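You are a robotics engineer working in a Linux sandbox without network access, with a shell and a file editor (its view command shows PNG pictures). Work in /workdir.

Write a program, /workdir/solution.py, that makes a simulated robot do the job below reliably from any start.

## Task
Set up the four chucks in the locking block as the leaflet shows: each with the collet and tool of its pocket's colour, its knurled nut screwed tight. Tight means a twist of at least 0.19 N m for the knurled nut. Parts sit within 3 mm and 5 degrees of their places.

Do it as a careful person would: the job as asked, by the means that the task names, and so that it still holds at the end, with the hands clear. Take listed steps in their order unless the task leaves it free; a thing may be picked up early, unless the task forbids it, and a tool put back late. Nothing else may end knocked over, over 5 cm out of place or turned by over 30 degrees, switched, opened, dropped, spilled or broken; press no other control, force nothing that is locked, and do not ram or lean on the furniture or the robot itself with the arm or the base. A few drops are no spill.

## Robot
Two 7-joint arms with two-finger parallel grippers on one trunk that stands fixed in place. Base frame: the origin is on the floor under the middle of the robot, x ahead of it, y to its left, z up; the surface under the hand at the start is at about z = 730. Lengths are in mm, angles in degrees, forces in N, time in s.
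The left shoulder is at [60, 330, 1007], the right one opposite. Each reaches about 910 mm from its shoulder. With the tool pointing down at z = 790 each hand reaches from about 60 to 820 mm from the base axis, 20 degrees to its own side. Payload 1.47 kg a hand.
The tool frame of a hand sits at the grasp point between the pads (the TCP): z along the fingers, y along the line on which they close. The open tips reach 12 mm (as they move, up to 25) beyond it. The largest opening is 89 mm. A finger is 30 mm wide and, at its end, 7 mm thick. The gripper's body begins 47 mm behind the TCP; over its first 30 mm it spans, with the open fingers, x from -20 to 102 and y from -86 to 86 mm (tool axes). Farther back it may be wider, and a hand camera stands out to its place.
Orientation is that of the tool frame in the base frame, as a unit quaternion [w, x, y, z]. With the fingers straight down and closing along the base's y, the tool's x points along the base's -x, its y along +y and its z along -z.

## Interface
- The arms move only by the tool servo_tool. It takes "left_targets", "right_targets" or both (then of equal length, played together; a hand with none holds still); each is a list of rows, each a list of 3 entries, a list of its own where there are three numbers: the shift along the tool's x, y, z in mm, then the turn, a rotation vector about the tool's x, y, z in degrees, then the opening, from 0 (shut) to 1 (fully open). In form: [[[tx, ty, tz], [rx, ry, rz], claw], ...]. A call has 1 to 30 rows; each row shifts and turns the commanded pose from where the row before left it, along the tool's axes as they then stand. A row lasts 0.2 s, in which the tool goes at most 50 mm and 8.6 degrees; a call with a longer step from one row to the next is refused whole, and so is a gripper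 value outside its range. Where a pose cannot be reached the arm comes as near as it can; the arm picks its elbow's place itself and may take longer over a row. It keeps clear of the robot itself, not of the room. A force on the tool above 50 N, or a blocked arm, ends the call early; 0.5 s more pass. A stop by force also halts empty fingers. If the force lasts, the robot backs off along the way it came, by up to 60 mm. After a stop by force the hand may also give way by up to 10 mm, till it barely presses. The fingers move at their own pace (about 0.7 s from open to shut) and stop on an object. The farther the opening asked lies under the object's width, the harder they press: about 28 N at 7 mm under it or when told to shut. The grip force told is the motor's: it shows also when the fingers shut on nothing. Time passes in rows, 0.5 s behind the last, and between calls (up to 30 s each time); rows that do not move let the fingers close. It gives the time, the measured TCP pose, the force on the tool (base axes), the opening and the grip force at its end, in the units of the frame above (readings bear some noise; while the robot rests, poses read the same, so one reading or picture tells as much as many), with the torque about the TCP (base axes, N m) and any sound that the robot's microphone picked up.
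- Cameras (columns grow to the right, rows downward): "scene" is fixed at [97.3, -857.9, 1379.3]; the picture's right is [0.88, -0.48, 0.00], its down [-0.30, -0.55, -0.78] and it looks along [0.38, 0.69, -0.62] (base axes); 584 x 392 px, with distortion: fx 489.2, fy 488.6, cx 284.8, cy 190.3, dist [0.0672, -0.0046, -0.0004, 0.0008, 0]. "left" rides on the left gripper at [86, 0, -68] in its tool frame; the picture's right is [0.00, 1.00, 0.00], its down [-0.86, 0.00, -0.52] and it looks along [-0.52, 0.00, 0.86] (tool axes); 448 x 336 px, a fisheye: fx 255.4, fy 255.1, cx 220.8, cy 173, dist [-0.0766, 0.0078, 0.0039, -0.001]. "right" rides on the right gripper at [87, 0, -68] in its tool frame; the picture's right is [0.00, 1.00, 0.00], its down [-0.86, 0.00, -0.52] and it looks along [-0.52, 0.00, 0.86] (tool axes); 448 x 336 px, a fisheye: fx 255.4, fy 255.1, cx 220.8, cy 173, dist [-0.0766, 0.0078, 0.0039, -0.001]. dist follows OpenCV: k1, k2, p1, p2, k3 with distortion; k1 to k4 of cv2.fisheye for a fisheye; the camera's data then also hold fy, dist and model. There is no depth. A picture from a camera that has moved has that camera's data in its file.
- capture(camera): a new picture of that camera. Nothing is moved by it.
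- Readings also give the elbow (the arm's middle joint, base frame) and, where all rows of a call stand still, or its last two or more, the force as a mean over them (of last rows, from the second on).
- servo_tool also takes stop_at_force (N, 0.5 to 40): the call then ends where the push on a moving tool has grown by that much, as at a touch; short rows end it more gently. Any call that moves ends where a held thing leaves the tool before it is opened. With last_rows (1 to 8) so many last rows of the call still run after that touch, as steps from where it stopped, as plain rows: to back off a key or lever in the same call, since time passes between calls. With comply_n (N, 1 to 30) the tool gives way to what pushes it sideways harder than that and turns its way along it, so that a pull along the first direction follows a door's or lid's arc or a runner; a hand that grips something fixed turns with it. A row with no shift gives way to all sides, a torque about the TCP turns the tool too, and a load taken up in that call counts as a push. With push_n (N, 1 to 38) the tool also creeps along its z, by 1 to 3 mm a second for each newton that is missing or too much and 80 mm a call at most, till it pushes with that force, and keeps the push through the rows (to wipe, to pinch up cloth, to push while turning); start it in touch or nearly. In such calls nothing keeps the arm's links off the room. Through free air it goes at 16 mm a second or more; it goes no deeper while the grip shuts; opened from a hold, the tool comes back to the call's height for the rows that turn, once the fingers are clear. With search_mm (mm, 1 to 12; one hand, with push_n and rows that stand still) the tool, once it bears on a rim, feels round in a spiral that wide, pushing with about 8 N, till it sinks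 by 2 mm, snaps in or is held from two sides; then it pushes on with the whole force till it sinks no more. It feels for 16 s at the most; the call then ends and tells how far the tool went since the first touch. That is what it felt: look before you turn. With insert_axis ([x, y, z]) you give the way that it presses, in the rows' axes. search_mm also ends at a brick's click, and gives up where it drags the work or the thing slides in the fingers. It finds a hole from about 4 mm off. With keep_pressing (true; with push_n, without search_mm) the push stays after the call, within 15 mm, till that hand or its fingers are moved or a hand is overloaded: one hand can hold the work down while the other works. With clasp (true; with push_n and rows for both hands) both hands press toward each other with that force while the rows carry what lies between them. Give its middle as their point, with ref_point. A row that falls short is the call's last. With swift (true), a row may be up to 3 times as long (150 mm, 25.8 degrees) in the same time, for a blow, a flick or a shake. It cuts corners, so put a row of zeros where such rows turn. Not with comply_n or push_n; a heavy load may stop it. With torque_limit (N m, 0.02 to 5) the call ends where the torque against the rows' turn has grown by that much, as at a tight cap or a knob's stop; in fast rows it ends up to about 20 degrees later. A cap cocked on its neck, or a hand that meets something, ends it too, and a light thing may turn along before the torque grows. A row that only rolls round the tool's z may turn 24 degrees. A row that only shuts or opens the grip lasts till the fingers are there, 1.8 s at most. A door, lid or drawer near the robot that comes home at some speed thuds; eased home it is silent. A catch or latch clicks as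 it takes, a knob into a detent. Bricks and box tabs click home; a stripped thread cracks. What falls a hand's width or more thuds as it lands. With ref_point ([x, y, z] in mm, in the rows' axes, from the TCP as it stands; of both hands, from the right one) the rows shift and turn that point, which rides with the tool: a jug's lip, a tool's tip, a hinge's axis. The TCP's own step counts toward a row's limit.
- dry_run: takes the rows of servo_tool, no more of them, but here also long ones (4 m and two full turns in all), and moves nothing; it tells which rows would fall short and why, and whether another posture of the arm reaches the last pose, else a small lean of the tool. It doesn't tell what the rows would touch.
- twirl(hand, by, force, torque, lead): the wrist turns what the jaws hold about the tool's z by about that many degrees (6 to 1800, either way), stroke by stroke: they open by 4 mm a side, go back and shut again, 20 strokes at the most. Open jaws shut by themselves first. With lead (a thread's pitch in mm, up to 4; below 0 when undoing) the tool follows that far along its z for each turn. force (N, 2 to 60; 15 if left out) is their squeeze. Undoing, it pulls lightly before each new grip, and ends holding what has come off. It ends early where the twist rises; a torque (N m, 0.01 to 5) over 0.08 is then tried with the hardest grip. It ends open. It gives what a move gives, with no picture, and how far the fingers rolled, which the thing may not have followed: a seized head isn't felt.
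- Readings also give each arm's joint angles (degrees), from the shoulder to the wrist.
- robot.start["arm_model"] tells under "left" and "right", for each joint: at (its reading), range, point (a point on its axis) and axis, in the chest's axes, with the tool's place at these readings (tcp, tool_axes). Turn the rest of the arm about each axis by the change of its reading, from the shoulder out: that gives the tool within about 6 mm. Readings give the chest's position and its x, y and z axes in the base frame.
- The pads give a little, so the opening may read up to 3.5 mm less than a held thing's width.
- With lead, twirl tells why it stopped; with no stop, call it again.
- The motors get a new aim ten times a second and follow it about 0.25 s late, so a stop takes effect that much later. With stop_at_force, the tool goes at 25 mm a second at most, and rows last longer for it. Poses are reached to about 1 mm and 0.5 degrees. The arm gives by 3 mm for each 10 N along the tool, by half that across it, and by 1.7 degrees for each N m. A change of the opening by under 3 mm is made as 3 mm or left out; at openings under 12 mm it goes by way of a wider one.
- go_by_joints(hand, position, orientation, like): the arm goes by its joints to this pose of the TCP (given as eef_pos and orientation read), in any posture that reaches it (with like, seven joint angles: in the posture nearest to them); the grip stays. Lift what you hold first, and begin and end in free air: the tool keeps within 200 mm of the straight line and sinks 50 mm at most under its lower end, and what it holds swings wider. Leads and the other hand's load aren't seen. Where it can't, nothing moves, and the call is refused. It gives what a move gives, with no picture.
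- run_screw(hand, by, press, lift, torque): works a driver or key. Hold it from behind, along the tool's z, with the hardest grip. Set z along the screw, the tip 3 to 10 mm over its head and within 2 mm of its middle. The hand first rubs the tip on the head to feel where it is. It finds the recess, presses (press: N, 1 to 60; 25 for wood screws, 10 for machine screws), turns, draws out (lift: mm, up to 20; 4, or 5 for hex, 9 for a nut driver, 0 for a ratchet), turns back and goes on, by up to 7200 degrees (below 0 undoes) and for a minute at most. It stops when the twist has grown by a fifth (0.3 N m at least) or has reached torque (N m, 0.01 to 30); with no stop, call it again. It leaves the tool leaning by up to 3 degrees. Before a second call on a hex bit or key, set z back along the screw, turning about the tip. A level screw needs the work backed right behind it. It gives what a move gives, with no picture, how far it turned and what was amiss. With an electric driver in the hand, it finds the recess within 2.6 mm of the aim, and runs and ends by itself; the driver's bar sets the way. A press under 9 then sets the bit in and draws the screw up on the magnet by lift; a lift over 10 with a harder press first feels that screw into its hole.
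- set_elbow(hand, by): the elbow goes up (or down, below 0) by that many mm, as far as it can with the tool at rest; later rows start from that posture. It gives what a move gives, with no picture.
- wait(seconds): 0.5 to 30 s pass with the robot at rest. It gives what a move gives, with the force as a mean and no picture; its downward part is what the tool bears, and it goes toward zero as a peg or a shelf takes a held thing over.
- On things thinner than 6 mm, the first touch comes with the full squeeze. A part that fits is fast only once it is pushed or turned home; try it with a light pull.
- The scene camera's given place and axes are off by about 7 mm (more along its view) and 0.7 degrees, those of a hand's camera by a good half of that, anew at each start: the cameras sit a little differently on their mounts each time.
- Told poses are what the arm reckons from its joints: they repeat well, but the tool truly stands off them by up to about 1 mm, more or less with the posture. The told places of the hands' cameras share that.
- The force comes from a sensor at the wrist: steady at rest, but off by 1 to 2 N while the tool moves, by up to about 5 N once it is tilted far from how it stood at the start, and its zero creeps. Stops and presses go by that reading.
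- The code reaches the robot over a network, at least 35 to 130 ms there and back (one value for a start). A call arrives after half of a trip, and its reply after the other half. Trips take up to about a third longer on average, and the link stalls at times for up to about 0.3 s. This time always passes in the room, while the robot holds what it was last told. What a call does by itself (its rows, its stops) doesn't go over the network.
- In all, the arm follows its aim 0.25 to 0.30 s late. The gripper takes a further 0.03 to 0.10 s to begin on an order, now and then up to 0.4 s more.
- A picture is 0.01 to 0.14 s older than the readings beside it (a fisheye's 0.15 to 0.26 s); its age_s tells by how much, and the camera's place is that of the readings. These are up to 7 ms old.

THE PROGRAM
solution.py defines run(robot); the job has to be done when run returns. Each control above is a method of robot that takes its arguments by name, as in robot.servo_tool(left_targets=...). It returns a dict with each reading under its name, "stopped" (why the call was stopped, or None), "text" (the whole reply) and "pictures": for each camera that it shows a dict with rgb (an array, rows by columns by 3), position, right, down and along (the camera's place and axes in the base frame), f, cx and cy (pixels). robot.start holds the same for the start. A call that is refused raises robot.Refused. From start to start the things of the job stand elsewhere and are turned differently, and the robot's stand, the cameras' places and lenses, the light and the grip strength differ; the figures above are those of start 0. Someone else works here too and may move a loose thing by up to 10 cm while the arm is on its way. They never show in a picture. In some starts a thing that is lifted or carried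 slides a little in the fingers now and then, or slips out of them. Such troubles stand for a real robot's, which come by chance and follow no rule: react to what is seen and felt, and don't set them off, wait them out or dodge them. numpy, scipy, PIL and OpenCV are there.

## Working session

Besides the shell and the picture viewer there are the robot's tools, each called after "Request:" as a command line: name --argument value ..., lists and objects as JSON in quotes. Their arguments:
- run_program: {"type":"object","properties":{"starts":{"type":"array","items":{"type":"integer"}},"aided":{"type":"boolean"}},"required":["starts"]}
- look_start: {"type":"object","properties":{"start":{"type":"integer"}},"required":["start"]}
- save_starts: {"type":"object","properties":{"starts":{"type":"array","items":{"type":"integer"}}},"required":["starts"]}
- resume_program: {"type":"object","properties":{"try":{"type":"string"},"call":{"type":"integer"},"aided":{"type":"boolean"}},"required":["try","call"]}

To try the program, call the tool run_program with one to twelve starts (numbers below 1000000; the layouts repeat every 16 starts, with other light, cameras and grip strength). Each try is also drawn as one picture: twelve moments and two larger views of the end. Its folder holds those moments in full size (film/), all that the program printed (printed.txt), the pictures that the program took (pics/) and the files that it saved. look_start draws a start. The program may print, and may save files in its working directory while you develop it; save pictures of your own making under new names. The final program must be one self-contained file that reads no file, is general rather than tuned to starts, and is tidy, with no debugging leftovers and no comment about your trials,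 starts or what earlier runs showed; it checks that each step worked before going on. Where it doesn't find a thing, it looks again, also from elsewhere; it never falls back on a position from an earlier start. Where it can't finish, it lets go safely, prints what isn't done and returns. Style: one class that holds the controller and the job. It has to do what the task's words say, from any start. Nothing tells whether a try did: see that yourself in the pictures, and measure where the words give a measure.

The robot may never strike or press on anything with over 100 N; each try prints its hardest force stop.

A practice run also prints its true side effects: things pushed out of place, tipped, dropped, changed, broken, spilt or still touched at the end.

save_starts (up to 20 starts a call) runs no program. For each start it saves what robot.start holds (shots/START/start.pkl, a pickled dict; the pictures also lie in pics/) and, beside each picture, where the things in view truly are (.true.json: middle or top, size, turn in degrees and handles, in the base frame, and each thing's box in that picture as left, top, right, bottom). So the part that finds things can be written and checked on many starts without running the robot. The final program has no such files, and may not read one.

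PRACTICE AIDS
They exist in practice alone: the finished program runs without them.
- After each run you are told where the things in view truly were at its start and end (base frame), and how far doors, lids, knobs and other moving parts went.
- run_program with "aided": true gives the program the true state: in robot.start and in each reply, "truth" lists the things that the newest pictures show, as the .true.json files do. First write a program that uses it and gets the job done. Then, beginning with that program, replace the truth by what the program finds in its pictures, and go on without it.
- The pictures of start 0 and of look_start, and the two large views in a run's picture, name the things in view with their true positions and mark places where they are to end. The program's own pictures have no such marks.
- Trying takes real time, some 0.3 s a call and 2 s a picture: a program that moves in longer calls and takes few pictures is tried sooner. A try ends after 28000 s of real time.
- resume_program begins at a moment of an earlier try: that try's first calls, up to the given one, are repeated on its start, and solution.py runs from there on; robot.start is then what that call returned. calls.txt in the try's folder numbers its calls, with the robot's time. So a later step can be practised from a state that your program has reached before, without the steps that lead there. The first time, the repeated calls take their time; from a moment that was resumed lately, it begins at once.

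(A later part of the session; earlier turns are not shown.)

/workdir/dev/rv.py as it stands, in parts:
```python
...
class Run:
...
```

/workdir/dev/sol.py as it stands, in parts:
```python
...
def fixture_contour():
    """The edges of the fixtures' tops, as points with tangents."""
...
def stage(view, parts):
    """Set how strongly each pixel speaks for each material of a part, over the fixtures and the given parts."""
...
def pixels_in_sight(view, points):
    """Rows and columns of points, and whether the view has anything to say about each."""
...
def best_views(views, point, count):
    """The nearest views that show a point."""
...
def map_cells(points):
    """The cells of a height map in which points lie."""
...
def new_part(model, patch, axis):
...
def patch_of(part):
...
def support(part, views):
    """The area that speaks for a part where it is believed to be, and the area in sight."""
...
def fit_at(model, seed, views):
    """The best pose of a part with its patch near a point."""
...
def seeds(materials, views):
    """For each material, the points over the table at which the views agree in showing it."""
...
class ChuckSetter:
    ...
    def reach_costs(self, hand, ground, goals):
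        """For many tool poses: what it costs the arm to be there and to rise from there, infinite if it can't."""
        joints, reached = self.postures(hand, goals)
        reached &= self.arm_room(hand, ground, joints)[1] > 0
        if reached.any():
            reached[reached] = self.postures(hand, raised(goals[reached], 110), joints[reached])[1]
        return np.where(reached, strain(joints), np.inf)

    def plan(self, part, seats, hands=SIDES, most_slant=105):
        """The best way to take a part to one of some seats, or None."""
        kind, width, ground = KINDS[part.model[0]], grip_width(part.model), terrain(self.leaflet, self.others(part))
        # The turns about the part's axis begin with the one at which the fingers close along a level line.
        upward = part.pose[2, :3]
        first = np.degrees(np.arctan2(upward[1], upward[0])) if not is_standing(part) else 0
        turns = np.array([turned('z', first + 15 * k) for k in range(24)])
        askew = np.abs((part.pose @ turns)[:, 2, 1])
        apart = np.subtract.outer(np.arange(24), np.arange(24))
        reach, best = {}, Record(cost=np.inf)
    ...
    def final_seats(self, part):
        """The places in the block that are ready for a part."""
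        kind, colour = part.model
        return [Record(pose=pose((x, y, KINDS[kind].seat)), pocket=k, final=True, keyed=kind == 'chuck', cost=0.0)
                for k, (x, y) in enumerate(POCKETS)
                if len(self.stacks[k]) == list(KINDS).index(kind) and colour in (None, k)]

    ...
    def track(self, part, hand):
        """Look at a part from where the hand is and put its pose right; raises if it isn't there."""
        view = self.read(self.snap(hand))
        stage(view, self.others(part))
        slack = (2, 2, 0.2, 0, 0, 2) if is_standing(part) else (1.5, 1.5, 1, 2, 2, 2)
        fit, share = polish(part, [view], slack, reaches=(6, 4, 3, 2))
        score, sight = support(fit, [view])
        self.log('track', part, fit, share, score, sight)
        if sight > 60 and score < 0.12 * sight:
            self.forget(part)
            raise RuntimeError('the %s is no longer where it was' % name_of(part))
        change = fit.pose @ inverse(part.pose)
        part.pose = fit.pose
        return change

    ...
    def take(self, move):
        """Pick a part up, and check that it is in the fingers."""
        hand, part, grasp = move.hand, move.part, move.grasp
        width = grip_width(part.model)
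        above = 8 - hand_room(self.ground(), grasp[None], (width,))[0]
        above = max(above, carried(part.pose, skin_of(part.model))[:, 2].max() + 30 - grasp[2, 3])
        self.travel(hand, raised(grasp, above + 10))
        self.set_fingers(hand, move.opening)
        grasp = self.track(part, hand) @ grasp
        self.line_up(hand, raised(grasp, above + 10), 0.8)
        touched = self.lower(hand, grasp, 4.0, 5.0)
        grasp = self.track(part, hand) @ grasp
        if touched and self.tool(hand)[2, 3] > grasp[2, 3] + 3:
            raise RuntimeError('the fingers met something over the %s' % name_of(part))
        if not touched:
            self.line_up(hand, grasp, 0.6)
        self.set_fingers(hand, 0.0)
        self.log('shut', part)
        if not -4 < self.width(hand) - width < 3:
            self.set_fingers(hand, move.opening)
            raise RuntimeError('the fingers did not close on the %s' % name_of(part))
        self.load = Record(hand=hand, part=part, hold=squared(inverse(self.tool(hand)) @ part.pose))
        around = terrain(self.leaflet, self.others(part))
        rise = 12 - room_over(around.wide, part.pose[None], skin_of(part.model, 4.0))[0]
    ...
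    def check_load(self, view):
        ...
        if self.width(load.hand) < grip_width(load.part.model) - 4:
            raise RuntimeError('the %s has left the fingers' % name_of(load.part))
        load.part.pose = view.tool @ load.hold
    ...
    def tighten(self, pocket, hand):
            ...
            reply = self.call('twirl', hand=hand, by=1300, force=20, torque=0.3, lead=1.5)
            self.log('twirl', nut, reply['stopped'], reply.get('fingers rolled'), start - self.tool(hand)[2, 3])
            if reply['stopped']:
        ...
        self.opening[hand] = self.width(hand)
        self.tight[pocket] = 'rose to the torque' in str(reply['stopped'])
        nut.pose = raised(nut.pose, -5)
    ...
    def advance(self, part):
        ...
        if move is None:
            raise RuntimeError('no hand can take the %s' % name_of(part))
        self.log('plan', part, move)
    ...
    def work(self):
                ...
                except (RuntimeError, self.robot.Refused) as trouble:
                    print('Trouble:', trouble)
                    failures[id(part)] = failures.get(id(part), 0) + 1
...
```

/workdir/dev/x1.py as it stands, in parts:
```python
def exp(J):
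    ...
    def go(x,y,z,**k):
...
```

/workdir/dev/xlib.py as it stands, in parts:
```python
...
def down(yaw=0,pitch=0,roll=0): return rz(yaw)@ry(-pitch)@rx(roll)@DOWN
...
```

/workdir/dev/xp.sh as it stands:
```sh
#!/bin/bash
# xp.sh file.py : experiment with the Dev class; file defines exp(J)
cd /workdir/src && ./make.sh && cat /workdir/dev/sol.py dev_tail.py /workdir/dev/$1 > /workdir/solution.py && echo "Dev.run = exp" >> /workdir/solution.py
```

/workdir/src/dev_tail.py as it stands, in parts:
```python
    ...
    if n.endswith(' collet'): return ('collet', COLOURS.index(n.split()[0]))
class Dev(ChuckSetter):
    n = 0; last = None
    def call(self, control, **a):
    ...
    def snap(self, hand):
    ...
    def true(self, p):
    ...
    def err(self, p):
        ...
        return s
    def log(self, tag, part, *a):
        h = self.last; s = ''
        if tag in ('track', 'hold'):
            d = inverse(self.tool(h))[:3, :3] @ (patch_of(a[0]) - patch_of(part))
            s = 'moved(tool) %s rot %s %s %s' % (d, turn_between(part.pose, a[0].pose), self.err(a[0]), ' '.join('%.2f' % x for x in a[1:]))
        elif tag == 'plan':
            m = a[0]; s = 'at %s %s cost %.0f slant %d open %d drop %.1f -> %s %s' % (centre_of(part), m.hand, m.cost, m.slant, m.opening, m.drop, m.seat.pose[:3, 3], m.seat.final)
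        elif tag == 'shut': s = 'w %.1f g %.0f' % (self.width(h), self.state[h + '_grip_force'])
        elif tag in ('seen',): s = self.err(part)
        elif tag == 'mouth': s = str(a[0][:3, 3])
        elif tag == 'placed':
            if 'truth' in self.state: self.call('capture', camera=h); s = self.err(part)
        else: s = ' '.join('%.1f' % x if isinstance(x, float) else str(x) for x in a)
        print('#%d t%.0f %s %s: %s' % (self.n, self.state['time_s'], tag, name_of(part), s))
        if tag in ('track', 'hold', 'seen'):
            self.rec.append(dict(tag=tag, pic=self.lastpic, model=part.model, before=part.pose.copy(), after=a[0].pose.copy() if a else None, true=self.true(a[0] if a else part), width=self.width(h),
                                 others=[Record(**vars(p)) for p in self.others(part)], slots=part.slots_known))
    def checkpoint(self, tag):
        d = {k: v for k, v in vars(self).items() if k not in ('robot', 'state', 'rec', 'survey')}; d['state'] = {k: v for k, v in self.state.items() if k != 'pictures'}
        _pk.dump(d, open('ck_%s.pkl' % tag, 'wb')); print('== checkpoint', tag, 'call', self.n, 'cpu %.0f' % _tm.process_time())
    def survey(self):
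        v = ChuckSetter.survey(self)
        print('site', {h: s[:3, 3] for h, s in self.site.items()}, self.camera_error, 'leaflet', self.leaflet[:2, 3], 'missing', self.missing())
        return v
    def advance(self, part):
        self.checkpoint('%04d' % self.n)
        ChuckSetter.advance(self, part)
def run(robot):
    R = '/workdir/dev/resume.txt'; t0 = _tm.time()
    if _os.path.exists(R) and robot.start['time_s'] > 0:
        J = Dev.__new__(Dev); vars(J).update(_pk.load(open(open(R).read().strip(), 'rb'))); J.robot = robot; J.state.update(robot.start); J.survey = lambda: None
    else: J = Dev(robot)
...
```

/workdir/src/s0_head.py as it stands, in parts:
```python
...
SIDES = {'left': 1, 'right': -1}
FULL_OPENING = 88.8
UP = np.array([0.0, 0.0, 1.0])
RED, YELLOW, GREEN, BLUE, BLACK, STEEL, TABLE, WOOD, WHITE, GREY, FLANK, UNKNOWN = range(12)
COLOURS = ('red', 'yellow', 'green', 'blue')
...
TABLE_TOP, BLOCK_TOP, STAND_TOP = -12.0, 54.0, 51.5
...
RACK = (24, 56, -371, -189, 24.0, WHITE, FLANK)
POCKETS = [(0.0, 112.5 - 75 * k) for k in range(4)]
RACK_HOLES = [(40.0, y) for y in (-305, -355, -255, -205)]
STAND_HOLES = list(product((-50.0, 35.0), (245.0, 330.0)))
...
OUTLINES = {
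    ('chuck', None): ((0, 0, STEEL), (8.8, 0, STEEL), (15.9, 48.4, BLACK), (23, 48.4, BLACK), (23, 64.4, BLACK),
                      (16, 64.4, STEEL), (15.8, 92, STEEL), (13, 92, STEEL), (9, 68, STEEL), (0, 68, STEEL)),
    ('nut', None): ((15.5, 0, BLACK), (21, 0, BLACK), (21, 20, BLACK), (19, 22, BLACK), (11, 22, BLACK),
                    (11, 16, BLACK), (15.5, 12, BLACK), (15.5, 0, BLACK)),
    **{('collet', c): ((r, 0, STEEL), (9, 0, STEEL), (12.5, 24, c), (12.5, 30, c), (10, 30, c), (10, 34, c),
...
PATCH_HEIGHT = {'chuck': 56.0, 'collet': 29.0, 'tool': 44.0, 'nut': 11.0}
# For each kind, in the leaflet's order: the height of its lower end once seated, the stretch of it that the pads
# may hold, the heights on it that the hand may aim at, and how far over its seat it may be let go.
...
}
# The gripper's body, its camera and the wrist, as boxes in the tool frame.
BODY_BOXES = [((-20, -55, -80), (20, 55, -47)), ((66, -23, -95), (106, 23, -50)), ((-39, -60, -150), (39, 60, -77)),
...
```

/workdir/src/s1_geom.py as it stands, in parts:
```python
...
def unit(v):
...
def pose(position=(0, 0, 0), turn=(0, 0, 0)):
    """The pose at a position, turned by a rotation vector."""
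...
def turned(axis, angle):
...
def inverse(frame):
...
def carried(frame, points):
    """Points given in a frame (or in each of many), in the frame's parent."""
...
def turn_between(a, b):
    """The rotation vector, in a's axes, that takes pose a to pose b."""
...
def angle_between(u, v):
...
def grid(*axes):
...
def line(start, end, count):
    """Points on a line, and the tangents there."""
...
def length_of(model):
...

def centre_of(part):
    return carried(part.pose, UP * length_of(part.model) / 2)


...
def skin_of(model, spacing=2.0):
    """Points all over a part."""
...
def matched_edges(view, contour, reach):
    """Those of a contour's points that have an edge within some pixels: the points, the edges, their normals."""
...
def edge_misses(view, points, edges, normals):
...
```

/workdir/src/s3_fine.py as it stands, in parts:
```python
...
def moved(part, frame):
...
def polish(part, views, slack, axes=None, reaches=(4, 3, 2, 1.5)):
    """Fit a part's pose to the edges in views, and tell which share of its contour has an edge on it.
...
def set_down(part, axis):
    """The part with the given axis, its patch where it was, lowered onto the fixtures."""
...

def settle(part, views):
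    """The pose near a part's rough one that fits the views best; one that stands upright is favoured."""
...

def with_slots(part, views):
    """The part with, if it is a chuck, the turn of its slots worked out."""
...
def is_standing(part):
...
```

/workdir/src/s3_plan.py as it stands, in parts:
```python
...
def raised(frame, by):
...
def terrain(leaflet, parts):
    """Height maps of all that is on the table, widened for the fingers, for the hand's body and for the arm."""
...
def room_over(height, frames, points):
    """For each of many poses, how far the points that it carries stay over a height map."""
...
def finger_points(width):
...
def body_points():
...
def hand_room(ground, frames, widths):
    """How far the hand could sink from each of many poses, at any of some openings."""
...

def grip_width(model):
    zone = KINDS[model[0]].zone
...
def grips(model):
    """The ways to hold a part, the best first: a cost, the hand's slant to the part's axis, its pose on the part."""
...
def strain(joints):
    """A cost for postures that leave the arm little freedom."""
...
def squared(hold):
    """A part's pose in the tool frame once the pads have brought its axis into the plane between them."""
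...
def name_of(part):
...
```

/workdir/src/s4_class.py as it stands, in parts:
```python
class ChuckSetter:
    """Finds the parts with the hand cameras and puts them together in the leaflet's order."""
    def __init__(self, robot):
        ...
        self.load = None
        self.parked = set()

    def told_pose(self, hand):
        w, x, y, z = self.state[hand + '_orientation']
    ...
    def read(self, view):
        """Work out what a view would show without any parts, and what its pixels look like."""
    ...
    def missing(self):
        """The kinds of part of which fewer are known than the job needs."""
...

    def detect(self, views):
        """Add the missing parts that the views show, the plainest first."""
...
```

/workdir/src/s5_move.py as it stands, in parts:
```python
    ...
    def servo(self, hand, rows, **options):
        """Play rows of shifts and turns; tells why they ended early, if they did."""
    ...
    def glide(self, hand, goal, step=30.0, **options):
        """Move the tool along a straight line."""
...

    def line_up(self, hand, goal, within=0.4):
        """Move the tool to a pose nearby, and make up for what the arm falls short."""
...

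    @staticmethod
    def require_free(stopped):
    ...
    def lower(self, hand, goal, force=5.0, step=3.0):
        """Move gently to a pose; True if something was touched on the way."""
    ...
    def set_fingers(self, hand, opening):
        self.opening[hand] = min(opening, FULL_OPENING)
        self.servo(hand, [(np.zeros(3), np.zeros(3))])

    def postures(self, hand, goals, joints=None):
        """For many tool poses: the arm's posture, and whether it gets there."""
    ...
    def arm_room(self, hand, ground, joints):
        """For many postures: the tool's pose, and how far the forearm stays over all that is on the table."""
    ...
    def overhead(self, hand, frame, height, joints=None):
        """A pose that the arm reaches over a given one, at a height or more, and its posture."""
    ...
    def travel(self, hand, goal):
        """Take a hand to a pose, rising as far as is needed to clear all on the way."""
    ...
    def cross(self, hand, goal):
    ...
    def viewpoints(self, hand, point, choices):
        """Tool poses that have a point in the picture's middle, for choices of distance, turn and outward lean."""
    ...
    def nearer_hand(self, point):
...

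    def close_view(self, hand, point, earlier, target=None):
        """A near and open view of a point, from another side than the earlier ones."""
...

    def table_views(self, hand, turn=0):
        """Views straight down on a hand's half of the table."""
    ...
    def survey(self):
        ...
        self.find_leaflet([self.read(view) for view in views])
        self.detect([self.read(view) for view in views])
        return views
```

```bash
cd /workdir/src
cat > /tmp/p.py <<'EOF'
def cut(s, start, end):
    a = s.index(start); b = s.index(end, a + 1) if end else len(s)
    return a, b
s = open('s0_head.py').read()
a, b = cut(s, "# For each kind, in the leaflet's order", "# The gripper's body")
s = s[:a] + '''# For each kind, in the leaflet's order. Taking: the stretch of it that the pads may hold, and the heights on it that
# the hand may aim at. Placing: the height of its lower end once seated, the push that it gets, and, counted from
# the seat, where a try begins, where it is home, where it can no longer fall out, and where it may be let go.
KINDS = {
    'chuck': Record(zone=(66, 92), aims=(80, 85), seat=6.0, push=10.0, mouth=9.0, home=2.5, caught=9.0, drop=0.0),
    'collet': Record(zone=(24, 30), aims=(28.5, 32), seat=76.0, push=4.0, mouth=16.0, home=13.0, caught=13.0, drop=12.0),
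    'tool': Record(zone=(46, 70), aims=(62,), seat=76.0, push=4.0, mouth=36.5, home=22.0, caught=22.0, drop=8.0),
    'nut': Record(zone=(3, 20), aims=(16, 12), seat=93.0, push=5.0, mouth=8.0, home=2.5, caught=2.5, drop=2.0),
}
# Where a part that catches is tried next: shifts toward and across the camera, and a turn about its axis.
SHIFTED_TRIES = [(x, y, 0) for x, y in ((0, 0), (-1.5, 0), (1.5, 0), (0, 1.4), (0, -1.4), (-3, 0), (3, 0), (-1.7, 1.5),
                                        (1.7, -1.5), (-1.7, -1.5), (1.7, 1.5), (-4.5, 0), (4.5, 0))]
TURNED_TRIES = [(0, 0, turn) for turn in (0, 3, -3, 6, -6, 9, -9)]
THREAD_LEAD, NUT_TRAVEL, NUT_TWIST = 1.5, 5.0, 0.3
''' + s[b:]
open('s0_head.py', 'w').write(s)

s = open('s3_fine.py').read()
a, b = cut(s, 'def settle(', 'def with_slots(')
s = s[:a] + '''def settle(part, views, seats):
    """The pose near a part's rough one that fits the views best, and how well; a standing or seated one is favoured."""
    starts = [part]
    if part.model[0] == 'nut':
        axes = [-part.pose[:3, 2], -UP] + [carried(turned(a, t), UP) for a in 'xy' for t in (27, -27)]
        starts += [new_part(part.model, patch_of(part), axis) for axis in axes]
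    fits = [polish(start, views, (4, 4, 4, 15, 15, 15)) for start in starts]
    for rest in [set_down(part, UP)] + [moved(part, seat.pose) for seat in seats]:
        if np.linalg.norm(patch_of(rest) - patch_of(part)) < 10:
            rest, share = polish(rest, views, (4, 4, 0.3, 0, 0, 0))
            fits.append((rest, share * 1.12))
    scores = [support(fit, views) for fit, _ in fits]
    return fits[np.argmax([share * (1 + score / (sight + 1)) for (_, share), (score, sight) in zip(fits, scores)])]


def fit_in_hand(part, view):
    """The pose of a held part: much as it is believed to be, unless the view fits far better once it has slid."""
    kept, kept_share = polish(part, [view], (0.15, 0.5, 0.15, 0.5, 0.1, 1), view.tool, (3, 2))
    grip, rivals = view.tool @ pose(15 * UP), []
    for x, z, turn in product((0, -5, 5), (0, -5, 5, 11), (0, -9, 9, -20, 20)):
        start = moved(part, grip @ pose((x, 0, z), (0, turn, 0)) @ inverse(grip) @ part.pose)
        fit, share = polish(start, [view], (3, 0.5, 3, 0.5, 4, 2), view.tool, (6, 3, 2))
        rivals.append((fit, share - 0.003 * part_gap(fit, part)))
    best, share = max(rivals, key=lambda rival: rival[1])
    return (best, share, kept_share) if share > kept_share + 0.1 else (kept, share, kept_share)


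def part_gap(a, b):
    """How far the ends of two placings of a part lie apart."""
    ends = UP * [[0], [max(length_of(a.model), 40)]]
    return np.linalg.norm(carried(a.pose, ends) - carried(b.pose, ends), axis=1).max()


''' + s[b:]
open('s3_fine.py', 'w').write(s)

s = open('s3_plan.py').read()
s = s.replace('''def grip_width(model):''', '''def letting_go(ground, model, seat, places):
    """For many tool poses at a seat: what it costs to let go there, and how far short of them the hand must stay."""
    width = grip_width(model)
    drop = np.maximum(1 - hand_room(ground, places, (width, width + 9)), 0)
    return np.where(drop <= KINDS[model[0]].drop * seat.final, 1.5 * drop + seat.cost, np.inf), drop


def turns_about_z(first=0.0):
    return np.array([turned('z', first + 15 * k) for k in range(24)])


def turn_angles(frames, frame):
    """By how much each of many poses is turned against one."""
    return np.degrees(np.arccos(np.clip((np.sum(frames[:, :3, :3] * frame[:3, :3], (1, 2)) - 1) / 2, -1, 1)))


def grip_width(model):''')
open('s3_plan.py', 'w').write(s)

s = open('s4_class.py').read()
s = s.replace('''        self.parked = set()
''', '''        self.parked = set()
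        self.failed_grasps = []
''')
a, b = cut(s, '    def detect(', None)
s = s[:a] + '''    def detect(self, views, rivals=()):
        """Add the missing parts that the views show, the plainest first."""
        count, rivals = None, list(rivals)
        while self.missing() and count != len(self.parts):
            count = len(self.parts)
            for view in views:
                stage(view, self.parts)
            material = {model: BLACK if model[1] is None else model[1] for model in self.missing()}
            found = seeds(sorted(set(material.values())), views)
            rivals += [fit_at(model, seed, best_views(views, seed, 5))
                       for model in material for seed in found[material[model]]]
            while self.adopt_best(rivals, views):
                pass
            rivals = []

    def adopt_best(self, rivals, views):
        """Take on the rival that the views speak for most, if they do for any."""
        rivals[:] = [part for part in rivals if part.model in self.missing()]
        scores = [support(part, best_views(views, patch_of(part), 8)) for part in rivals]
        scores = [score * (score > 0.25 * sight) for score, sight in scores]
        if not any(scores):
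            return False
        part = rivals.pop(int(np.argmax(scores)))
        near = best_views(views, patch_of(part), 6)
        part, share = settle(part, near, self.final_seats(part))
        self.log('found', part, share, *support(part, near))
        if share > 0.25:
            self.parts.append(with_slots(part, near))
            for view in best_views(views, patch_of(part), len(views)):
                stage(view, self.parts)
        return True

    def review(self, views, point=None):
        """Drop the loose parts that new views speak against or that lie round a point, and find them anew."""
        doubtful = []
        for part in [part for part in self.parts if not part.seated]:
            near = best_views(views, patch_of(part), 4)
            for view in near:
                stage(view, self.others(part))
            score, sight = support(part, near)
            close = point is not None and np.linalg.norm(patch_of(part) - point) < 70
            if len(near) > 1 and sight > 60 and (close or score < 0.12 * sight):
                doubtful.append(part)
        self.parts = [part for part in self.parts if not any(part is other for other in doubtful)]
        self.detect(views, doubtful)

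    def confirm(self, part, views):
        """Bring a standing part's pose up to date with new views; False if they don't show it so."""
        for view in views:
            stage(view, self.others(part))
        fit, share = settle(part, views, self.final_seats(part))
        score, sight = support(fit, views)
        self.log('seen', fit, share, score, sight)
        if score <= 0.35 * sight or share < 0.4 or not is_standing(fit):
            return False
        vars(part).update(vars(with_slots(fit, views)))
        return True
'''
open('s4_class.py', 'w').write(s)

s = open('s5_move.py').read()
a, b = cut(s, '    def line_up(', '    @staticmethod')
s = s[:a] + '''    def line_up(self, hand, goal, within=0.5):
        """Move the tool to a pose nearby, till its origin or the lower end of its load is really there."""
        point = self.load.hold[:3, 3] if self.load else np.zeros(3)
        for _ in range(5):
            tool = self.tool(hand)
            miss = carried(goal, point) - carried(tool, point)
            if np.hypot(*miss[:2]) < within and abs(miss[2]) < 1 and np.linalg.norm(turn_between(tool, goal)) < 0.8:
                return
            self.require_free(self.glide(hand, goal, 15.0))

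''' + s[b:]
a, b = cut(s, '    def close_view(', '    def table_views(')
s = s[:a] + '''    def close_views(self, point, count, views=(), target=None):
        """Add near and open views of a point to those given, each from another side, till there are so many."""
        views, hand = list(views), self.nearer_hand(point)
        choices = grid((190, 240, 300), np.arange(-150, 151, 30), (0, 20, 40, 55))
        goals, ground = self.viewpoints(hand, point, choices), self.ground()
        joints, reached = self.postures(hand, goals)
        room = np.minimum(room_over(ground.far, goals, np.vstack([body_points(), finger_points(89)])[::9]),
                          self.arm_room(hand, ground, joints)[1])
        eyes = (goals @ self.camera_seat[hand])[:, :3, 3]
        sight = np.linspace(point, eyes, 60, axis=1)[:, 3:]
        hidden = (sight[..., 2] < terrain(self.leaflet, self.others(target)).wide[map_cells(sight)]).sum(1)
        plain = choices[:, 0] / 12 + strain(joints) / 3 + 6 * hidden.clip(max=4)
        plain += np.maximum(angle_between(eyes - point, UP) - 32, 0) / 2 + np.where(reached & (room > 15), 0, np.inf)
        while len(views) < count:
            cost = plain + np.abs(joints - self.state[hand + '_joint angles']).max(1) / 40
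            for view in views:
                cost += np.maximum(45 - angle_between(eyes - point, view.eye[:3, 3] - point), 0) / 2
            if not np.isfinite(cost).any():
                raise RuntimeError('the %s hand has no place to look from' % hand)
            self.travel(hand, goals[cost.argmin()])
            self.set_fingers(hand, FULL_OPENING)
            views.append(self.read(self.snap(hand)))
        return views

''' + s[b:]
s = s.replace('''        self.opening[hand] = min(opening, FULL_OPENING)
        self.servo(hand, [(np.zeros(3), np.zeros(3))])
''', '''        opening = min(opening, FULL_OPENING)
        if opening != self.opening[hand]:
            self.opening[hand] = opening
            self.servo(hand, [(np.zeros(3), np.zeros(3))])
''')
s = s.replace('''        self.detect([self.read(view) for view in views])
        return views
''', '''        self.detect([self.read(view) for view in views])
''')
open('s5_move.py', 'w').write(s)
EOF
python /tmp/p.py && cat > s6_job.py <<'EOF'

    # ------------------------------------------------------------------------------------------ planning

    def reach_costs(self, hand, ground, goals):
        """For many tool poses: what it costs the arm to be there and to rise from there, infinite if it can't."""
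        joints, reached = self.postures(hand, goals)
        reached &= self.arm_room(hand, ground, joints)[1] > 0
        if reached.any():
            reached[reached] = self.postures(hand, raised(goals[reached], 110), joints[reached])[1]
        return np.where(reached, strain(joints), np.inf)

    def taking_costs(self, ground, grasps, width):
        """For many grasps: what it costs to have the hand there, and the opening to come with."""
        askew, cost = np.abs(grasps[:, 2, 1]), np.full(len(grasps), np.inf)
        able = (askew < 0.3) & (grasps[:, 2, 2] < -0.35)
        if able.any():
            room = hand_room(ground, grasps[able], (width, width + 9))
            cost[able] = np.where(room > (1 if width > 15 else -0.5), 3 * np.maximum(2 - room, 0), np.inf)
        if np.isinf(cost).all():
            return cost, None
        roomy = hand_room(ground, grasps, (width + 20,)) > 2
        crowded = room_over(ground.wide, grasps, finger_points(round(width + 9))) < 4
        for failed in self.failed_grasps:
            cost += 12 * (np.linalg.norm((grasps - failed)[:, :3, 3], axis=1) < 20) * (turn_angles(grasps, failed) < 25)
        return cost + 4 * ~roomy + 4 * crowded + 20 * askew + 12 * (1 + grasps[:, 2, 2]), width + np.where(roomy, 20, 9)

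    def plan(self, part, seats, most_slant=105):
        """The best way to take a part to one of some seats, or None."""
        ground, reach, best = terrain(self.leaflet, self.others(part)), {}, Record(cost=np.inf)
        # The turns about the part's axis begin with the one at which the fingers close along a level line.
        turns = turns_about_z(0 if is_standing(part) else np.degrees(np.arctan2(part.pose[2, 1], part.pose[2, 0])))
        apart = np.subtract.outer(np.arange(24), np.arange(24))

        def reaching(key, goals):
            if key not in reach:
                reach[key] = self.reach_costs(key[0], ground, goals)
            return reach[key]

        for base, slant, frame in grips(part.model):
            if base >= best.cost or abs(slant) > most_slant:
                continue
            grasps = part.pose @ turns @ frame
            taking, openings = self.taking_costs(ground, grasps, grip_width(part.model))
            for hand, (k, seat) in product(SIDES, enumerate(seats)) if np.isfinite(taking).any() else ():
                cost = base + taking + reaching((hand, slant), grasps) + 3 * (hand in self.parked)
                if cost.min() + seat.cost >= best.cost:
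                    continue
                places = seat.pose @ turns @ frame
                giving = letting_go(ground, part.model, seat, places)[0]
                if np.isfinite(giving).any():
                    cost = cost[:, None] + giving + reaching((hand, slant, k), places)
                    cost += np.where(apart % 12 * seat.keyed, np.inf, np.abs((apart + 12) % 24 - 12) / 8)
                    i, j = np.unravel_index(cost.argmin(), cost.shape)
                    if cost[i, j] < best.cost:
                        best = Record(cost=cost[i, j], hand=hand, part=part, seat=seat, grasp=grasps[i],
                                      opening=openings[i], slant=slant)
        return best if np.isfinite(best.cost) else None

    def placing(self, seats):
        """The best of some seats for the held part as it now lies in the fingers, with its pose there, or None."""
        load, ground, best = self.load, self.ground(), Record(cost=np.inf)
        for seat in seats:
            goals = seat.pose @ turns_about_z()[::12 if seat.keyed else 1]
            places = goals @ inverse(load.hold)
            cost, drop = letting_go(ground, load.part.model, seat, places)
            cost += self.reach_costs(load.hand, ground, places) + turn_angles(places, self.tool(load.hand)) / 120
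            if cost.min() < best.cost:
                best = Record(cost=cost.min(), seat=seat, goal=goals[cost.argmin()], drop=drop[cost.argmin()])
        return best if np.isfinite(best.cost) else None

    def final_seats(self, part):
        """The places in the block that are ready for a part."""
        kind, colour = part.model
        return [Record(pose=pose((x, y, KINDS[kind].seat)), pocket=k, final=True, keyed=kind == 'chuck', cost=0.0)
                for k, (x, y) in enumerate(POCKETS)
                if len(self.stacks[k]) == list(KINDS).index(kind) and colour in (None, k)]

    def spare_seats(self, part, lying=False):
        """Free places where a part can be stood upright, or be laid on its side, to be taken anew."""
        kind, ground = part.model[0], terrain(self.leaflet, self.others(part))
        if kind == 'chuck' and not lying:
            spots = [(x, y, STAND_TOP - 48.4, STAND_TOP) for x, y in STAND_HOLES]
            spots += [(x, y, KINDS['chuck'].seat + 5, BLOCK_TOP + 5) for x, y in POCKETS]
        elif kind == 'tool' and not lying:
            spots = [(*RACK_HOLES[part.model[1]], 0, RACK[4])]
        else:
            spots = [(x, y, 0, 0) for x, y in product((-100, -135), (80, 0, -80, -160, -240, -320))]
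        height = ground.wide if spots[0][3] else ground.far
        frames = [pose(spot[:3]) for spot in np.array(spots, float)
                  if height[map_cells(spot)] <= spot[3] + 1 and np.linalg.norm(spot[:3] - part.pose[:3, 3]) > 20]
        if lying:
            radius = max(r for r, _, _ in OUTLINES[part.model])
            frames = [raised(frame, radius) @ turned('z', yaw) @ turned('y', 90) @ pose(-UP * length_of(part.model) / 2)
                      for frame in frames[::2] for yaw in range(0, 360, 90)]
        return [Record(pose=frame, pocket=None, final=False, keyed=False, cost=abs(frame[1, 3]) / 100)
                for frame in frames]

    def plan_for(self, part):
        """The best next move for a part: to its seat or to a spare place, or that of a part in its way."""
        finals = self.final_seats(part)
        direct = self.plan(part, finals, {'chuck': 60, 'nut': 15}.get(part.model[0], 105))
        if direct and (direct.cost < 45 or part.model[0] == 'tool'):
            return direct
        spares = self.spare_seats(part)
        while move := self.plan(part, spares):
            kept, part.pose = part.pose, move.seat.pose
            onward = self.plan(part, finals, 15)
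            part.pose = kept
            if onward:
                return direct if direct and direct.cost < move.cost + 15 else move
            spares = [seat for seat in spares if seat is not move.seat]
        if direct is None and part.pose[2, 2] < -0.3:
            return self.plan(part, self.spare_seats(part, lying=True))
        return direct or self.plan_clearing(part)

    def plan_clearing(self, part):
        """A move that takes a loose neighbour out of the way of a part, or None."""
        for other in sorted(self.others(part), key=lambda other: np.linalg.norm(patch_of(other) - patch_of(part))):
            if not other.seated and np.linalg.norm(patch_of(other) - patch_of(part)) < 90:
                spares = [seat for seat in self.spare_seats(other)
                          if np.linalg.norm(seat.pose[:3, 3] - patch_of(part)) > 100]
                if move := self.plan(other, spares):
                    return move
        return None

    # ------------------------------------------------------------------------------------------ taking

    def track(self, part, hand):
        """Put a part's pose right by a look from where the hand is, and give the change; raises if it isn't there."""
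        view = self.read(self.snap(hand))
        stage(view, self.others(part))
        slack = (2, 2, 0.2, 0, 0, 2) if is_standing(part) else (1.5, 1.5, 1, 2, 2, 2)
        fit, share = polish(part, [view], slack, reaches=(6, 4, 3, 2))
        score, sight = support(fit, [view])
        self.log('track', part, fit, share, score, sight)
        if sight > 60 and (score < 0.12 * sight or share < 0.2):
            raise RuntimeError('the %s is no longer where it was' % name_of(part))
        change, part.pose = fit.pose @ inverse(part.pose), fit.pose
        return change

    def take(self, move):
        """Pick a part up, and check that it is in the fingers."""
        hand, part, grasp = move.hand, move.part, move.grasp
        width, ground = grip_width(part.model), self.ground()
        above = max(18 - hand_room(ground, grasp[None], (width,))[0], 20)
        self.travel(hand, raised(grasp, max(above, top_of(part) + 40 - grasp[2, 3])))
        self.set_fingers(hand, move.opening)
        grasp = self.track(part, hand) @ grasp
        self.line_up(hand, raised(grasp, self.tool(hand)[2, 3] - grasp[2, 3]), 0.8)
        touched = self.lower(hand, grasp, 4.0, 5.0)
        grasp = self.track(part, hand) @ grasp
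        if touched and self.tool(hand)[2, 3] > grasp[2, 3] + 3:
            raise RuntimeError('the fingers met something over the %s' % name_of(part))
        if not touched:
            self.line_up(hand, grasp, 0.8)
        self.set_fingers(hand, 0.0)
        self.log('shut', part)
        if not -4 < self.width(hand) - width < 3:
            self.set_fingers(hand, move.opening)
            raise RuntimeError('the fingers did not close on the %s' % name_of(part))
        self.load = Record(hand=hand, part=part, hold=squared(inverse(self.tool(hand)) @ part.pose))
        rise = 12 - room_over(self.ground().wide, part.pose[None], skin_of(part.model, 4.0))[0]
        self.require_free(self.glide(hand, raised(self.tool(hand), max(rise, 25)), 10.0))
        self.check_load()

    def holds_load(self):
        return self.width(self.load.hand) > grip_width(self.load.part.model) - 4

    def check_load(self):
        """Put the pose of the held part right by a new view, and give that view; raises if the part is gone."""
        load = self.load
        view = self.read(self.snap(load.hand))
        if not self.holds_load():
            raise RuntimeError('the %s has left the fingers' % name_of(load.part))
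        stage(view, self.others(load.part))
        load.part.pose = view.tool @ load.hold
        fit, *shares = fit_in_hand(load.part, view)
        self.log('hold', load.part, fit, *shares)
        load.part.pose, load.hold = fit.pose, inverse(view.tool) @ fit.pose
        return view

    # ------------------------------------------------------------------------------------------ placing

    def seat_shift(self, seat, view):
        """By how much a view shows a seat to lie off where the arm reckons it to be."""
        if seat.final and self.stacks[seat.pocket]:
            base = self.stacks[seat.pocket][:2][-1]
            stage(view, self.others(base))
            return (polish(base, [view], (1, 1, 0, 0, 0, 0), reaches=(3, 2, 1.5))[0].pose - base.pose)[:3, 3]
        stage(view, self.parts)
        contour = fixture_contour()
        rows, columns, _ = pixels_in_sight(view, contour[:, :3])
        shown = view.depth[rows, columns] > np.linalg.norm(contour[:, :3] - view.eye[:3, 3], axis=1) - 8
        near = np.linalg.norm((contour[:, :3] - seat.pose[:3, 3])[:, :2], axis=1) < 100
        points, *edges = matched_edges(view, contour[shown & near], 3)
        shift = least_squares(lambda shift: np.append(edge_misses(view, points + (*shift, 0), *edges), shift),
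                              np.zeros(2), loss='cauchy', f_scale=0.6).x
        return np.append(shift, 0)

    def hover(self, seats):
        """Carry the held part over the best of some seats; gives the placing, put right by a look from there."""
        load = self.load
        for _ in range(3):
            place, before = self.placing(seats), moved(load.part, load.hold)
            if place is None:
                raise RuntimeError('the hand cannot place the %s as it holds it' % name_of(load.part))
            place.above = 12 - room_over(self.ground().wide, place.goal[None], skin_of(load.part.model, 4.0))[0]
            self.travel(load.hand, raised(place.goal, place.above) @ inverse(load.hold))
            view = self.check_load()
            if part_gap(before, moved(load.part, load.hold)) < 4:
                shift = self.seat_shift(place.seat, view)
                self.log('shift', load.part, shift)
                place.goal = pose(shift) @ place.goal
                return place
        raise RuntimeError('the %s keeps sliding in the fingers' % name_of(load.part))

    def insert(self, place):
        """Lower the held part into its seat, trying round about where it catches; gives how far short it stays."""
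        hand, hold, kind = self.load.hand, self.load.hold, KINDS[self.load.part.model[0]]

        def tool_at(goal, height):
            return raised(goal, height) @ inverse(hold)

        def shortfall():
            self.call('wait', seconds=0.5)
            return (self.tool(hand) @ hold - place.goal)[2, 3]

        mouth = kind.mouth if place.seat.final else place.above - 9
        self.line_up(hand, tool_at(place.goal, place.above), 0.8)
        if self.lower(hand, tool_at(place.goal, mouth), kind.push, 4.0):
            return shortfall()
        across = unit(self.tool(hand)[:3, 1] * (1, 1, 0))
        tries = TURNED_TRIES if place.seat.keyed else SHIFTED_TRIES
        for x, y, turn in tries if place.seat.final or mouth > 15 else tries[:1]:
            goal = pose(x * np.cross(across, -UP) + y * across) @ place.goal @ turned('z', turn)
            if (self.tool(hand) @ hold - goal)[2, 3] < mouth - 1:
                self.require_free(self.glide(hand, tool_at(self.tool(hand) @ hold, mouth - shortfall())))
            self.line_up(hand, tool_at(goal, mouth))
            touched = self.lower(hand, tool_at(goal, place.drop or -3), kind.push, 1.5)
            short = shortfall()
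            self.log('down', self.load.part, (x, y, turn), touched, short)
            if short < self.leeway(place, kind.home) or not self.holds_load():
                break
        return short

    @staticmethod
    def leeway(place, limit):
        """How far short of a seat a part may stay."""
        return limit if place.seat.final else max(min(limit, place.above - 20), 3)

    def put(self, seats):
        """Bring the held part to one of some seats and let it go there; gives that seat."""
        hand, part = self.load.hand, self.load.part
        for _ in range(3):
            place = self.hover(seats)
            if self.insert(place) < self.leeway(place, KINDS[part.model[0]].caught) and self.holds_load():
                self.let_go()
                part.pose = place.seat.pose if place.seat.final else place.goal
                return place.seat
            self.require_free(self.glide(hand, raised(place.goal, place.above) @ inverse(self.load.hold), 10.0))
            self.check_load()
        raise RuntimeError('the %s does not go into its place' % name_of(part))

    def let_go(self):
        hand, part = self.load.hand, self.load.part
        part.pose, self.load = self.tool(hand) @ self.load.hold, None
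        self.set_fingers(hand, grip_width(part.model) + 9)

    def withdraw(self, hand):
        """Raise a hand till it is clear of all under it."""
        rise = 15 - hand_room(self.ground(), self.tool(hand)[None], (0, self.width(hand)))[0]
        if rise > 0:
            self.require_free(self.glide(hand, raised(self.tool(hand), max(rise, 30)), 10.0))

    def sits_right(self, part, hand):
        """Whether a look from where the hand is shows a part at the place and height where it should be."""
        view = self.read(self.snap(hand))
        stage(view, self.others(part))
        fit, share = polish(part, [view], (0.4, 0.4, 3, 1, 1, 1), reaches=(6, 4, 3, 2))
        score, sight = support(fit, [view])
        self.log('check', part, fit, share, score, sight)
        return part_gap(fit, part) < 2.2 and share > 0.3 and score > 0.15 * sight

    def stack_up(self, part, seat):
        part.pose, part.seated = seat.pose, True
        self.stacks[seat.pocket].append(part)

    def tighten(self, pocket):
        """Screw a nut down till its twist is reached, and see that it has gone down."""
        nut, ground = self.stacks[pocket][-1], self.ground()
        # The palm has to stay over the tips of the tools while the hand follows the thread.
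        goals = pose((*POCKETS[pocket], KINDS['nut'].seat + 37.5)) @ turns_about_z() @ turned('y', 180)
        costs = {hand: self.reach_costs(hand, ground, goals) + 5 * (hand in self.parked)
                 + turn_angles(goals, self.tool(hand)) / 60 for hand in SIDES}
        hand = min(costs, key=lambda hand: costs[hand].min())
        goal = goals[costs[hand].argmin()]
        self.withdraw(hand)
        self.travel(hand, raised(goal, 80))
        self.set_fingers(hand, grip_width(nut.model) + 16)
        goal = pose(self.seat_shift(Record(final=True, pocket=pocket), self.read(self.snap(hand)))) @ goal
        if self.lower(hand, goal, 5.0, 5.0):
            raise RuntimeError('the fingers met something over the nut')
        self.line_up(hand, goal)
        reply = self.call('twirl', hand=hand, by=1300, force=20, torque=NUT_TWIST, lead=THREAD_LEAD)
        self.log('twirl', nut, reply['stopped'], reply.get('fingers rolled'), (goal - self.tool(hand))[2, 3])
        self.opening[hand] = self.width(hand)
        nut.pose = pose((*POCKETS[pocket], KINDS['nut'].seat - NUT_TRAVEL))
        self.withdraw(hand)
        self.tight[pocket] = self.sits_right(nut, hand) and 'rose to the torque' in str(reply['stopped'])

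    # ------------------------------------------------------------------------------------------ the job

    def search(self, point=None):
        """Look for the missing parts: first round a point where one was lost, then over the whole table."""
        views = []
        if point is not None:
            views = self.close_views(np.append(point[:2], 50), 4)
            self.review(views)
        for turn, hand in product((0, 90, -90), sorted(SIDES, key=lambda hand: hand in self.parked)):
            if self.missing():
                views += [self.read(view) for view in self.table_views(hand, turn)]
                self.review(views)

    def inspect(self, part):
        """A part as it is seen from close by: the same with its pose put right, one found there anew, or None."""
        point = patch_of(part)
        views = self.close_views(point, 2, target=part)
        if is_standing(part) and self.confirm(part, views):
            return part
        self.review(self.close_views(point, 4, views, part), point)
        near = [other for other in self.parts if other.model == part.model and not other.seated
                and np.linalg.norm(patch_of(other) - point) < 25]
        return near[0] if near else None

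    def advance(self, part):
        """Make one move that brings a part nearer to its seat."""
        part = self.inspect(part)
        if part is None:
            return
        for seat in self.final_seats(part):
            if part_gap(part, moved(part, seat.pose)) < 2.2:
                return self.stack_up(part, seat)
        move = self.plan_for(part)
        if move is None:
            raise RuntimeError('no hand can take the %s' % name_of(part))
        self.log('plan', move.part, move)
        try:
            self.take(move)
        except RuntimeError:
            self.failed_grasps.append(move.grasp)
            raise
        seat = self.put(self.final_seats(part) if move.seat.final else [move.seat])
        self.withdraw(move.hand)
        if seat.final and self.sits_right(part, move.hand):
            self.stack_up(part, seat)

    def put_aside(self):
        """Free the hand of its load: stand it in a spare place, or else lower it onto a free spot of the board."""
        hand, part = self.load.hand, self.load.part
        try:
            self.put(self.spare_seats(part))
        except (RuntimeError, self.robot.Refused):
            if not self.holds_load():
                return
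            for seat in self.spare_seats(part, lying=True)[::4]:
                goal = pose(seat.pose[:3, 3] - (self.tool(hand) @ self.load.hold)[:3, 3]) @ self.tool(hand)
                if self.overhead(hand, goal, 0):
                    self.travel(hand, raised(goal, 100))
                    break
            self.lower(hand, raised(self.tool(hand), -300), 5.0, 5.0)
            self.let_go()

    def recover(self):
        """After a move that failed: get the hands free and clear, and look for what has left them."""
        if self.load and self.holds_load():
            self.put_aside()
        lost = self.load
        if lost:
            self.parts, self.load = self.others(lost.part), None
        for hand in SIDES:
            self.withdraw(hand)
        if lost:
            self.search(self.tool(lost.hand)[:3, 3])

    def attempt(self, step, *arguments):
        """Take a step, and recover from what goes wrong in it; tells whether nothing did."""
        for action in (lambda: step(*arguments), self.recover, self.recover):
            try:
                action()
                return action != self.recover
            except (RuntimeError, self.robot.Refused) as trouble:
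                print('Trouble:', trouble)
        return False

    def fit_all(self, kind):
        """Seat the four parts of one kind."""
        troubles, sought = [], []
        for _ in range(16):
            if self.missing() and sought.count(self.missing()) < 2:
                sought.append(self.missing())
                self.attempt(self.search)
            ready = [part for part in self.parts if part.model[0] == kind and not part.seated and self.final_seats(part)]
            if not ready:
                return
            part = min(ready, key=lambda part: (sum(np.linalg.norm(patch_of(part) - spot) < 25 for spot in troubles),
                                                not is_standing(part), self.nearer_hand(patch_of(part)) in self.parked))
            spot = patch_of(part)
            if not self.attempt(self.advance, part):
                troubles.append(spot)

    def tighten_all(self):
        for _, pocket in product(range(3), range(len(POCKETS))):
            if len(self.stacks[pocket]) == len(KINDS) and not self.tight[pocket]:
                self.attempt(self.tighten, pocket)

    def report(self):
        """Print what isn't done."""
        for colour, stack, tight in zip(COLOURS, self.stacks, self.tight):
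            if len(stack) < len(KINDS):
                print('Not done: the %s pocket lacks its %s.' % (colour, ', '.join(list(KINDS)[len(stack):])))
            elif not tight:
                print('Not done: the nut in the %s pocket is not known to be tight.' % colour)
        if all(self.tight):
            print('All four chucks are set up and their nuts are tight.')

    def run(self):
        if self.attempt(self.survey):
            for kind in KINDS:
                self.checkpoint(kind)
                self.fit_all(kind)
            self.checkpoint('tighten')
            self.tighten_all()
        for hand in SIDES:
            if hand not in self.parked:
                self.attempt(self.park, hand)
        self.report()


def run(robot):
    ChuckSetter(robot).run()
EOF
cat > /tmp/p.py <<'EOF'
s = open('s1_geom.py').read()
s = s.replace('''def centre_of(part):
    return carried(part.pose, UP * length_of(part.model) / 2)
''', '''def top_of(part):
    return carried(part.pose, skin_of(part.model, 4.0))[:, 2].max()
''')
open('s1_geom.py', 'w').write(s)
s = open('dev_tail.py').read()
s = s.replace("class Dev(", "def centre_of(part): return carried(part.pose, UP * length_of(part.model) / 2)\nclass Dev(")
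a = s.index('    def log('); b = s.index('    def checkpoint(')
s = s[:a] + '''    def log(self, tag, part, *a):
        h = self.last; s = ''; f = lambda v: ' '.join('%.2f' % x if x < 2 else '%.0f' % x for x in v)
        if tag in ('track', 'hold', 'check'):
            d = inverse(self.tool(h))[:3, :3] @ (patch_of(a[0]) - patch_of(part))
            s = 'mv %s rot %s %s %s' % (d, turn_between(self.tool(h), a[0].pose @ inverse(part.pose) @ self.tool(h)), self.err(a[0]), f(a[1:]))
        elif tag == 'plan':
            m = a[0]; s = 'at %s tilt %.0f %s cost %.0f slant %d open %d -> %s %s' % (centre_of(part), angle_between(part.pose[:3, 2], UP), m.hand, m.cost, m.slant, m.opening, m.seat.pose[:3, 3], m.seat.final)
        elif tag == 'shut': s = 'w %.1f g %.0f' % (self.width(h), self.state[h + '_grip_force'])
        elif tag in ('seen', 'found'): s = '%s %s %s' % (centre_of(part).round(), self.err(part), f(a))
        else: s = ' '.join('%.1f' % x if isinstance(x, float) else str(x) for x in a)
        print('#%d t%.0f %s %s: %s' % (self.n, self.state['time_s'], tag, name_of(part), s), file=self.logfile(), flush=True)
        if tag in ('track', 'hold', 'check', 'seen', 'found'):
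            fit = a[0] if tag in ('track', 'hold', 'check') else part
            self.rec.append(dict(tag=tag, pic=self.lastpic, model=part.model, before=part.pose.copy(), after=fit.pose.copy(), true=self.true(fit), width=self.width(h), values=a[fit is not part:],
                                 others=[Record(**vars(p)) for p in self.others(part)], slots=part.slots_known))
    def logfile(self): return _LOG
''' + s[b:]
s = s.replace("_TN = {", "_LOG = open('log.txt', 'w')\nimport builtins as _b\ndef print(*a, file=None, flush=None):\n    _b.print(*a, file=_LOG, flush=True)\n    if file is None: _b.print(*a)\n_TN = {")
s = s.replace("print('== checkpoint', tag, 'call', self.n, 'cpu %.0f' % _tm.process_time())", "print('== checkpoint', tag, 'call', self.n, 'cpu %.0f' % _tm.process_time(), file=_LOG)")
s = s.replace("self.leaflet[:2, 3], 'missing', self.missing())\n        return v", "self.leaflet[:2, 3], 'missing', self.missing(), file=_LOG)")
s = s.replace("        v = ChuckSetter.survey(self)", "        ChuckSetter.survey(self)")
s = s.replace("        ChuckSetter.advance(self, part)\n", "        ChuckSetter.advance(self, part)\n    def tighten(self, pocket):\n        self.checkpoint('%04d' % self.n)\n        ChuckSetter.tighten(self, pocket)\n")
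s = s.replace("J.survey = lambda: None", "J.survey = lambda: None; J.failed_grasps = getattr(J, 'failed_grasps', [])")
open('dev_tail.py', 'w').write(s)
EOF
python /tmp/p.py; echo "def centre_of(part): return carried(part.pose, UP * length_of(part.model) / 2)
ChuckSetter.log=lambda *a:None" >> ../dev/ds.py; ./make.sh dev; echo /workdir/runs/014_start0/ck_0344.pkl > ../dev/resume.txt
```

```text
(no output)
```

Request:
resume_program --try "014_start0" --call 344 --aided true

```text
start 0: the program ran to its end; ended at 660 s after 90 calls; force stops 0; side effects: none; picture: runs/016_start0/film.png
truly, at the start (base frame, mm): collet chuck middle [378.0, 18.0, 788.0], turned -18.0 degrees; red collet middle [304.0, 209.0, 759.0], turned 66.0 degrees; twist drill middle [529.0, -375.0, 788.0], turned -90.0 degrees; collet chuck middle [306.0, 266.0, 788.0], turned 93.0 degrees; yellow collet middle [387.0, -202.0, 759.0], turned 56.0 degrees; reamer middle [529.0, -425.0, 789.0], turned -90.0 degrees; collet chuck middle [320.0, -81.0, 788.0], turned 142.0 degrees; green collet middle [373.0, 130.0, 759.0], turned -14.0 degrees; edge finder middle [529.0, -325.0, 781.0], turned -90.0 degrees; collet chuck middle [591.0, 55.0, 788.0], turned 125.0 degrees; blue collet middle [601.0, 140.0, 759.0], turned 23.0 degrees; spot drill middle [529.0, -275.0, 783.0], turned -90.0 degrees; knurled nut middle [330.0, -189.0, 753.0], turned 13.0 degrees; knurled nut middle [591.0, -179.0, 753.0], turned -54.0 degrees; knurled nut middle [321.0, -466.0, 753.0], turned -29.0 degrees; knurled nut middle [450.0, -269.0, 753.0], turned 124.0 degrees
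truly, at the end (base frame, mm): collet chuck middle [489.0, -33.0, 794.0], turned -90.0 degrees; red collet middle [489.0, 42.0, 835.0], turned 51.0 degrees; twist drill middle [529.0, -375.0, 788.0], turned -90.0 degrees; collet chuck middle [489.0, 42.0, 794.0], turned 89.0 degrees; yellow collet middle [489.0, -33.0, 835.0], turned 39.0 degrees; reamer middle [490.0, -33.0, 865.0], turned -61.0 degrees; collet chuck middle [489.0, -182.0, 794.0], turned 89.0 degrees; green collet middle [488.0, -107.0, 835.0], turned -68.0 degrees; edge finder middle [529.0, -325.0, 781.0], turned -90.0 degrees; collet chuck middle [489.0, -107.0, 794.0], turned 91.0 degrees; blue collet middle [489.0, -182.0, 835.0], turned 21.0 degrees; spot drill middle [489.0, -183.0, 859.0], turned -91.0 degrees; knurled nut middle [330.0, -189.0, 753.0], turned 13.0 degrees; knurled nut middle [591.0, -179.0, 753.0], turned -54.0 degrees; knurled nut middle [321.0, -466.0, 753.0], turned -29.0 degrees; knurled nut middle [450.0, -269.0, 753.0], turned 124.0 degrees
y", line 1630, in attempt
    action()
    ~~~~~~^^
  File "solution.py", line 1628, in <lambda>
    for action in (lambda: step(*arguments), self.recover, self.recover):
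                           ~~~~^^^^^^^^^^^^
  File "solution.py", line 1748, in advance
    ChuckSetter.advance(self, part)
    ~~~~~~~~~~~~~~~~~~~^^^^^^^^^^^^
  File "solution.py", line 1578, in advance
    part = self.inspect(part)
  File "solution.py", line 1571, in inspect
    self.review(self.close_views(point, 4, views, part), point)
    ~~~~~~~~~~~^^^^^^^^^^^^^^^^^^^^^^^^^^^^^^^^^^^^^^^^^^^^^^^^
  File "solution.py", line 1007, in review
    near = best_views(views, patch_of(part), 4)
  File "solution.py", line 453, in best_views
    showing = [view for view in views if pixels_in_sight(view, point + 8 * UP)[2]]
                                         ~~~~~~~~~~~~~~~^^^^^^^^^^^^^^^^^^^^^^
  File "solution.py", line 410, in pixels_in_sight
    return rows, columns, np.einsum('...k,...k', offset, offset) < view.open_to[rows, columns].astype(np.float32) ** 2
                                                                   ^^^^^^^^^^^^
AttributeError: 'types.SimpleNamespace' object has no attribute 'open_to'

real 60 s
```

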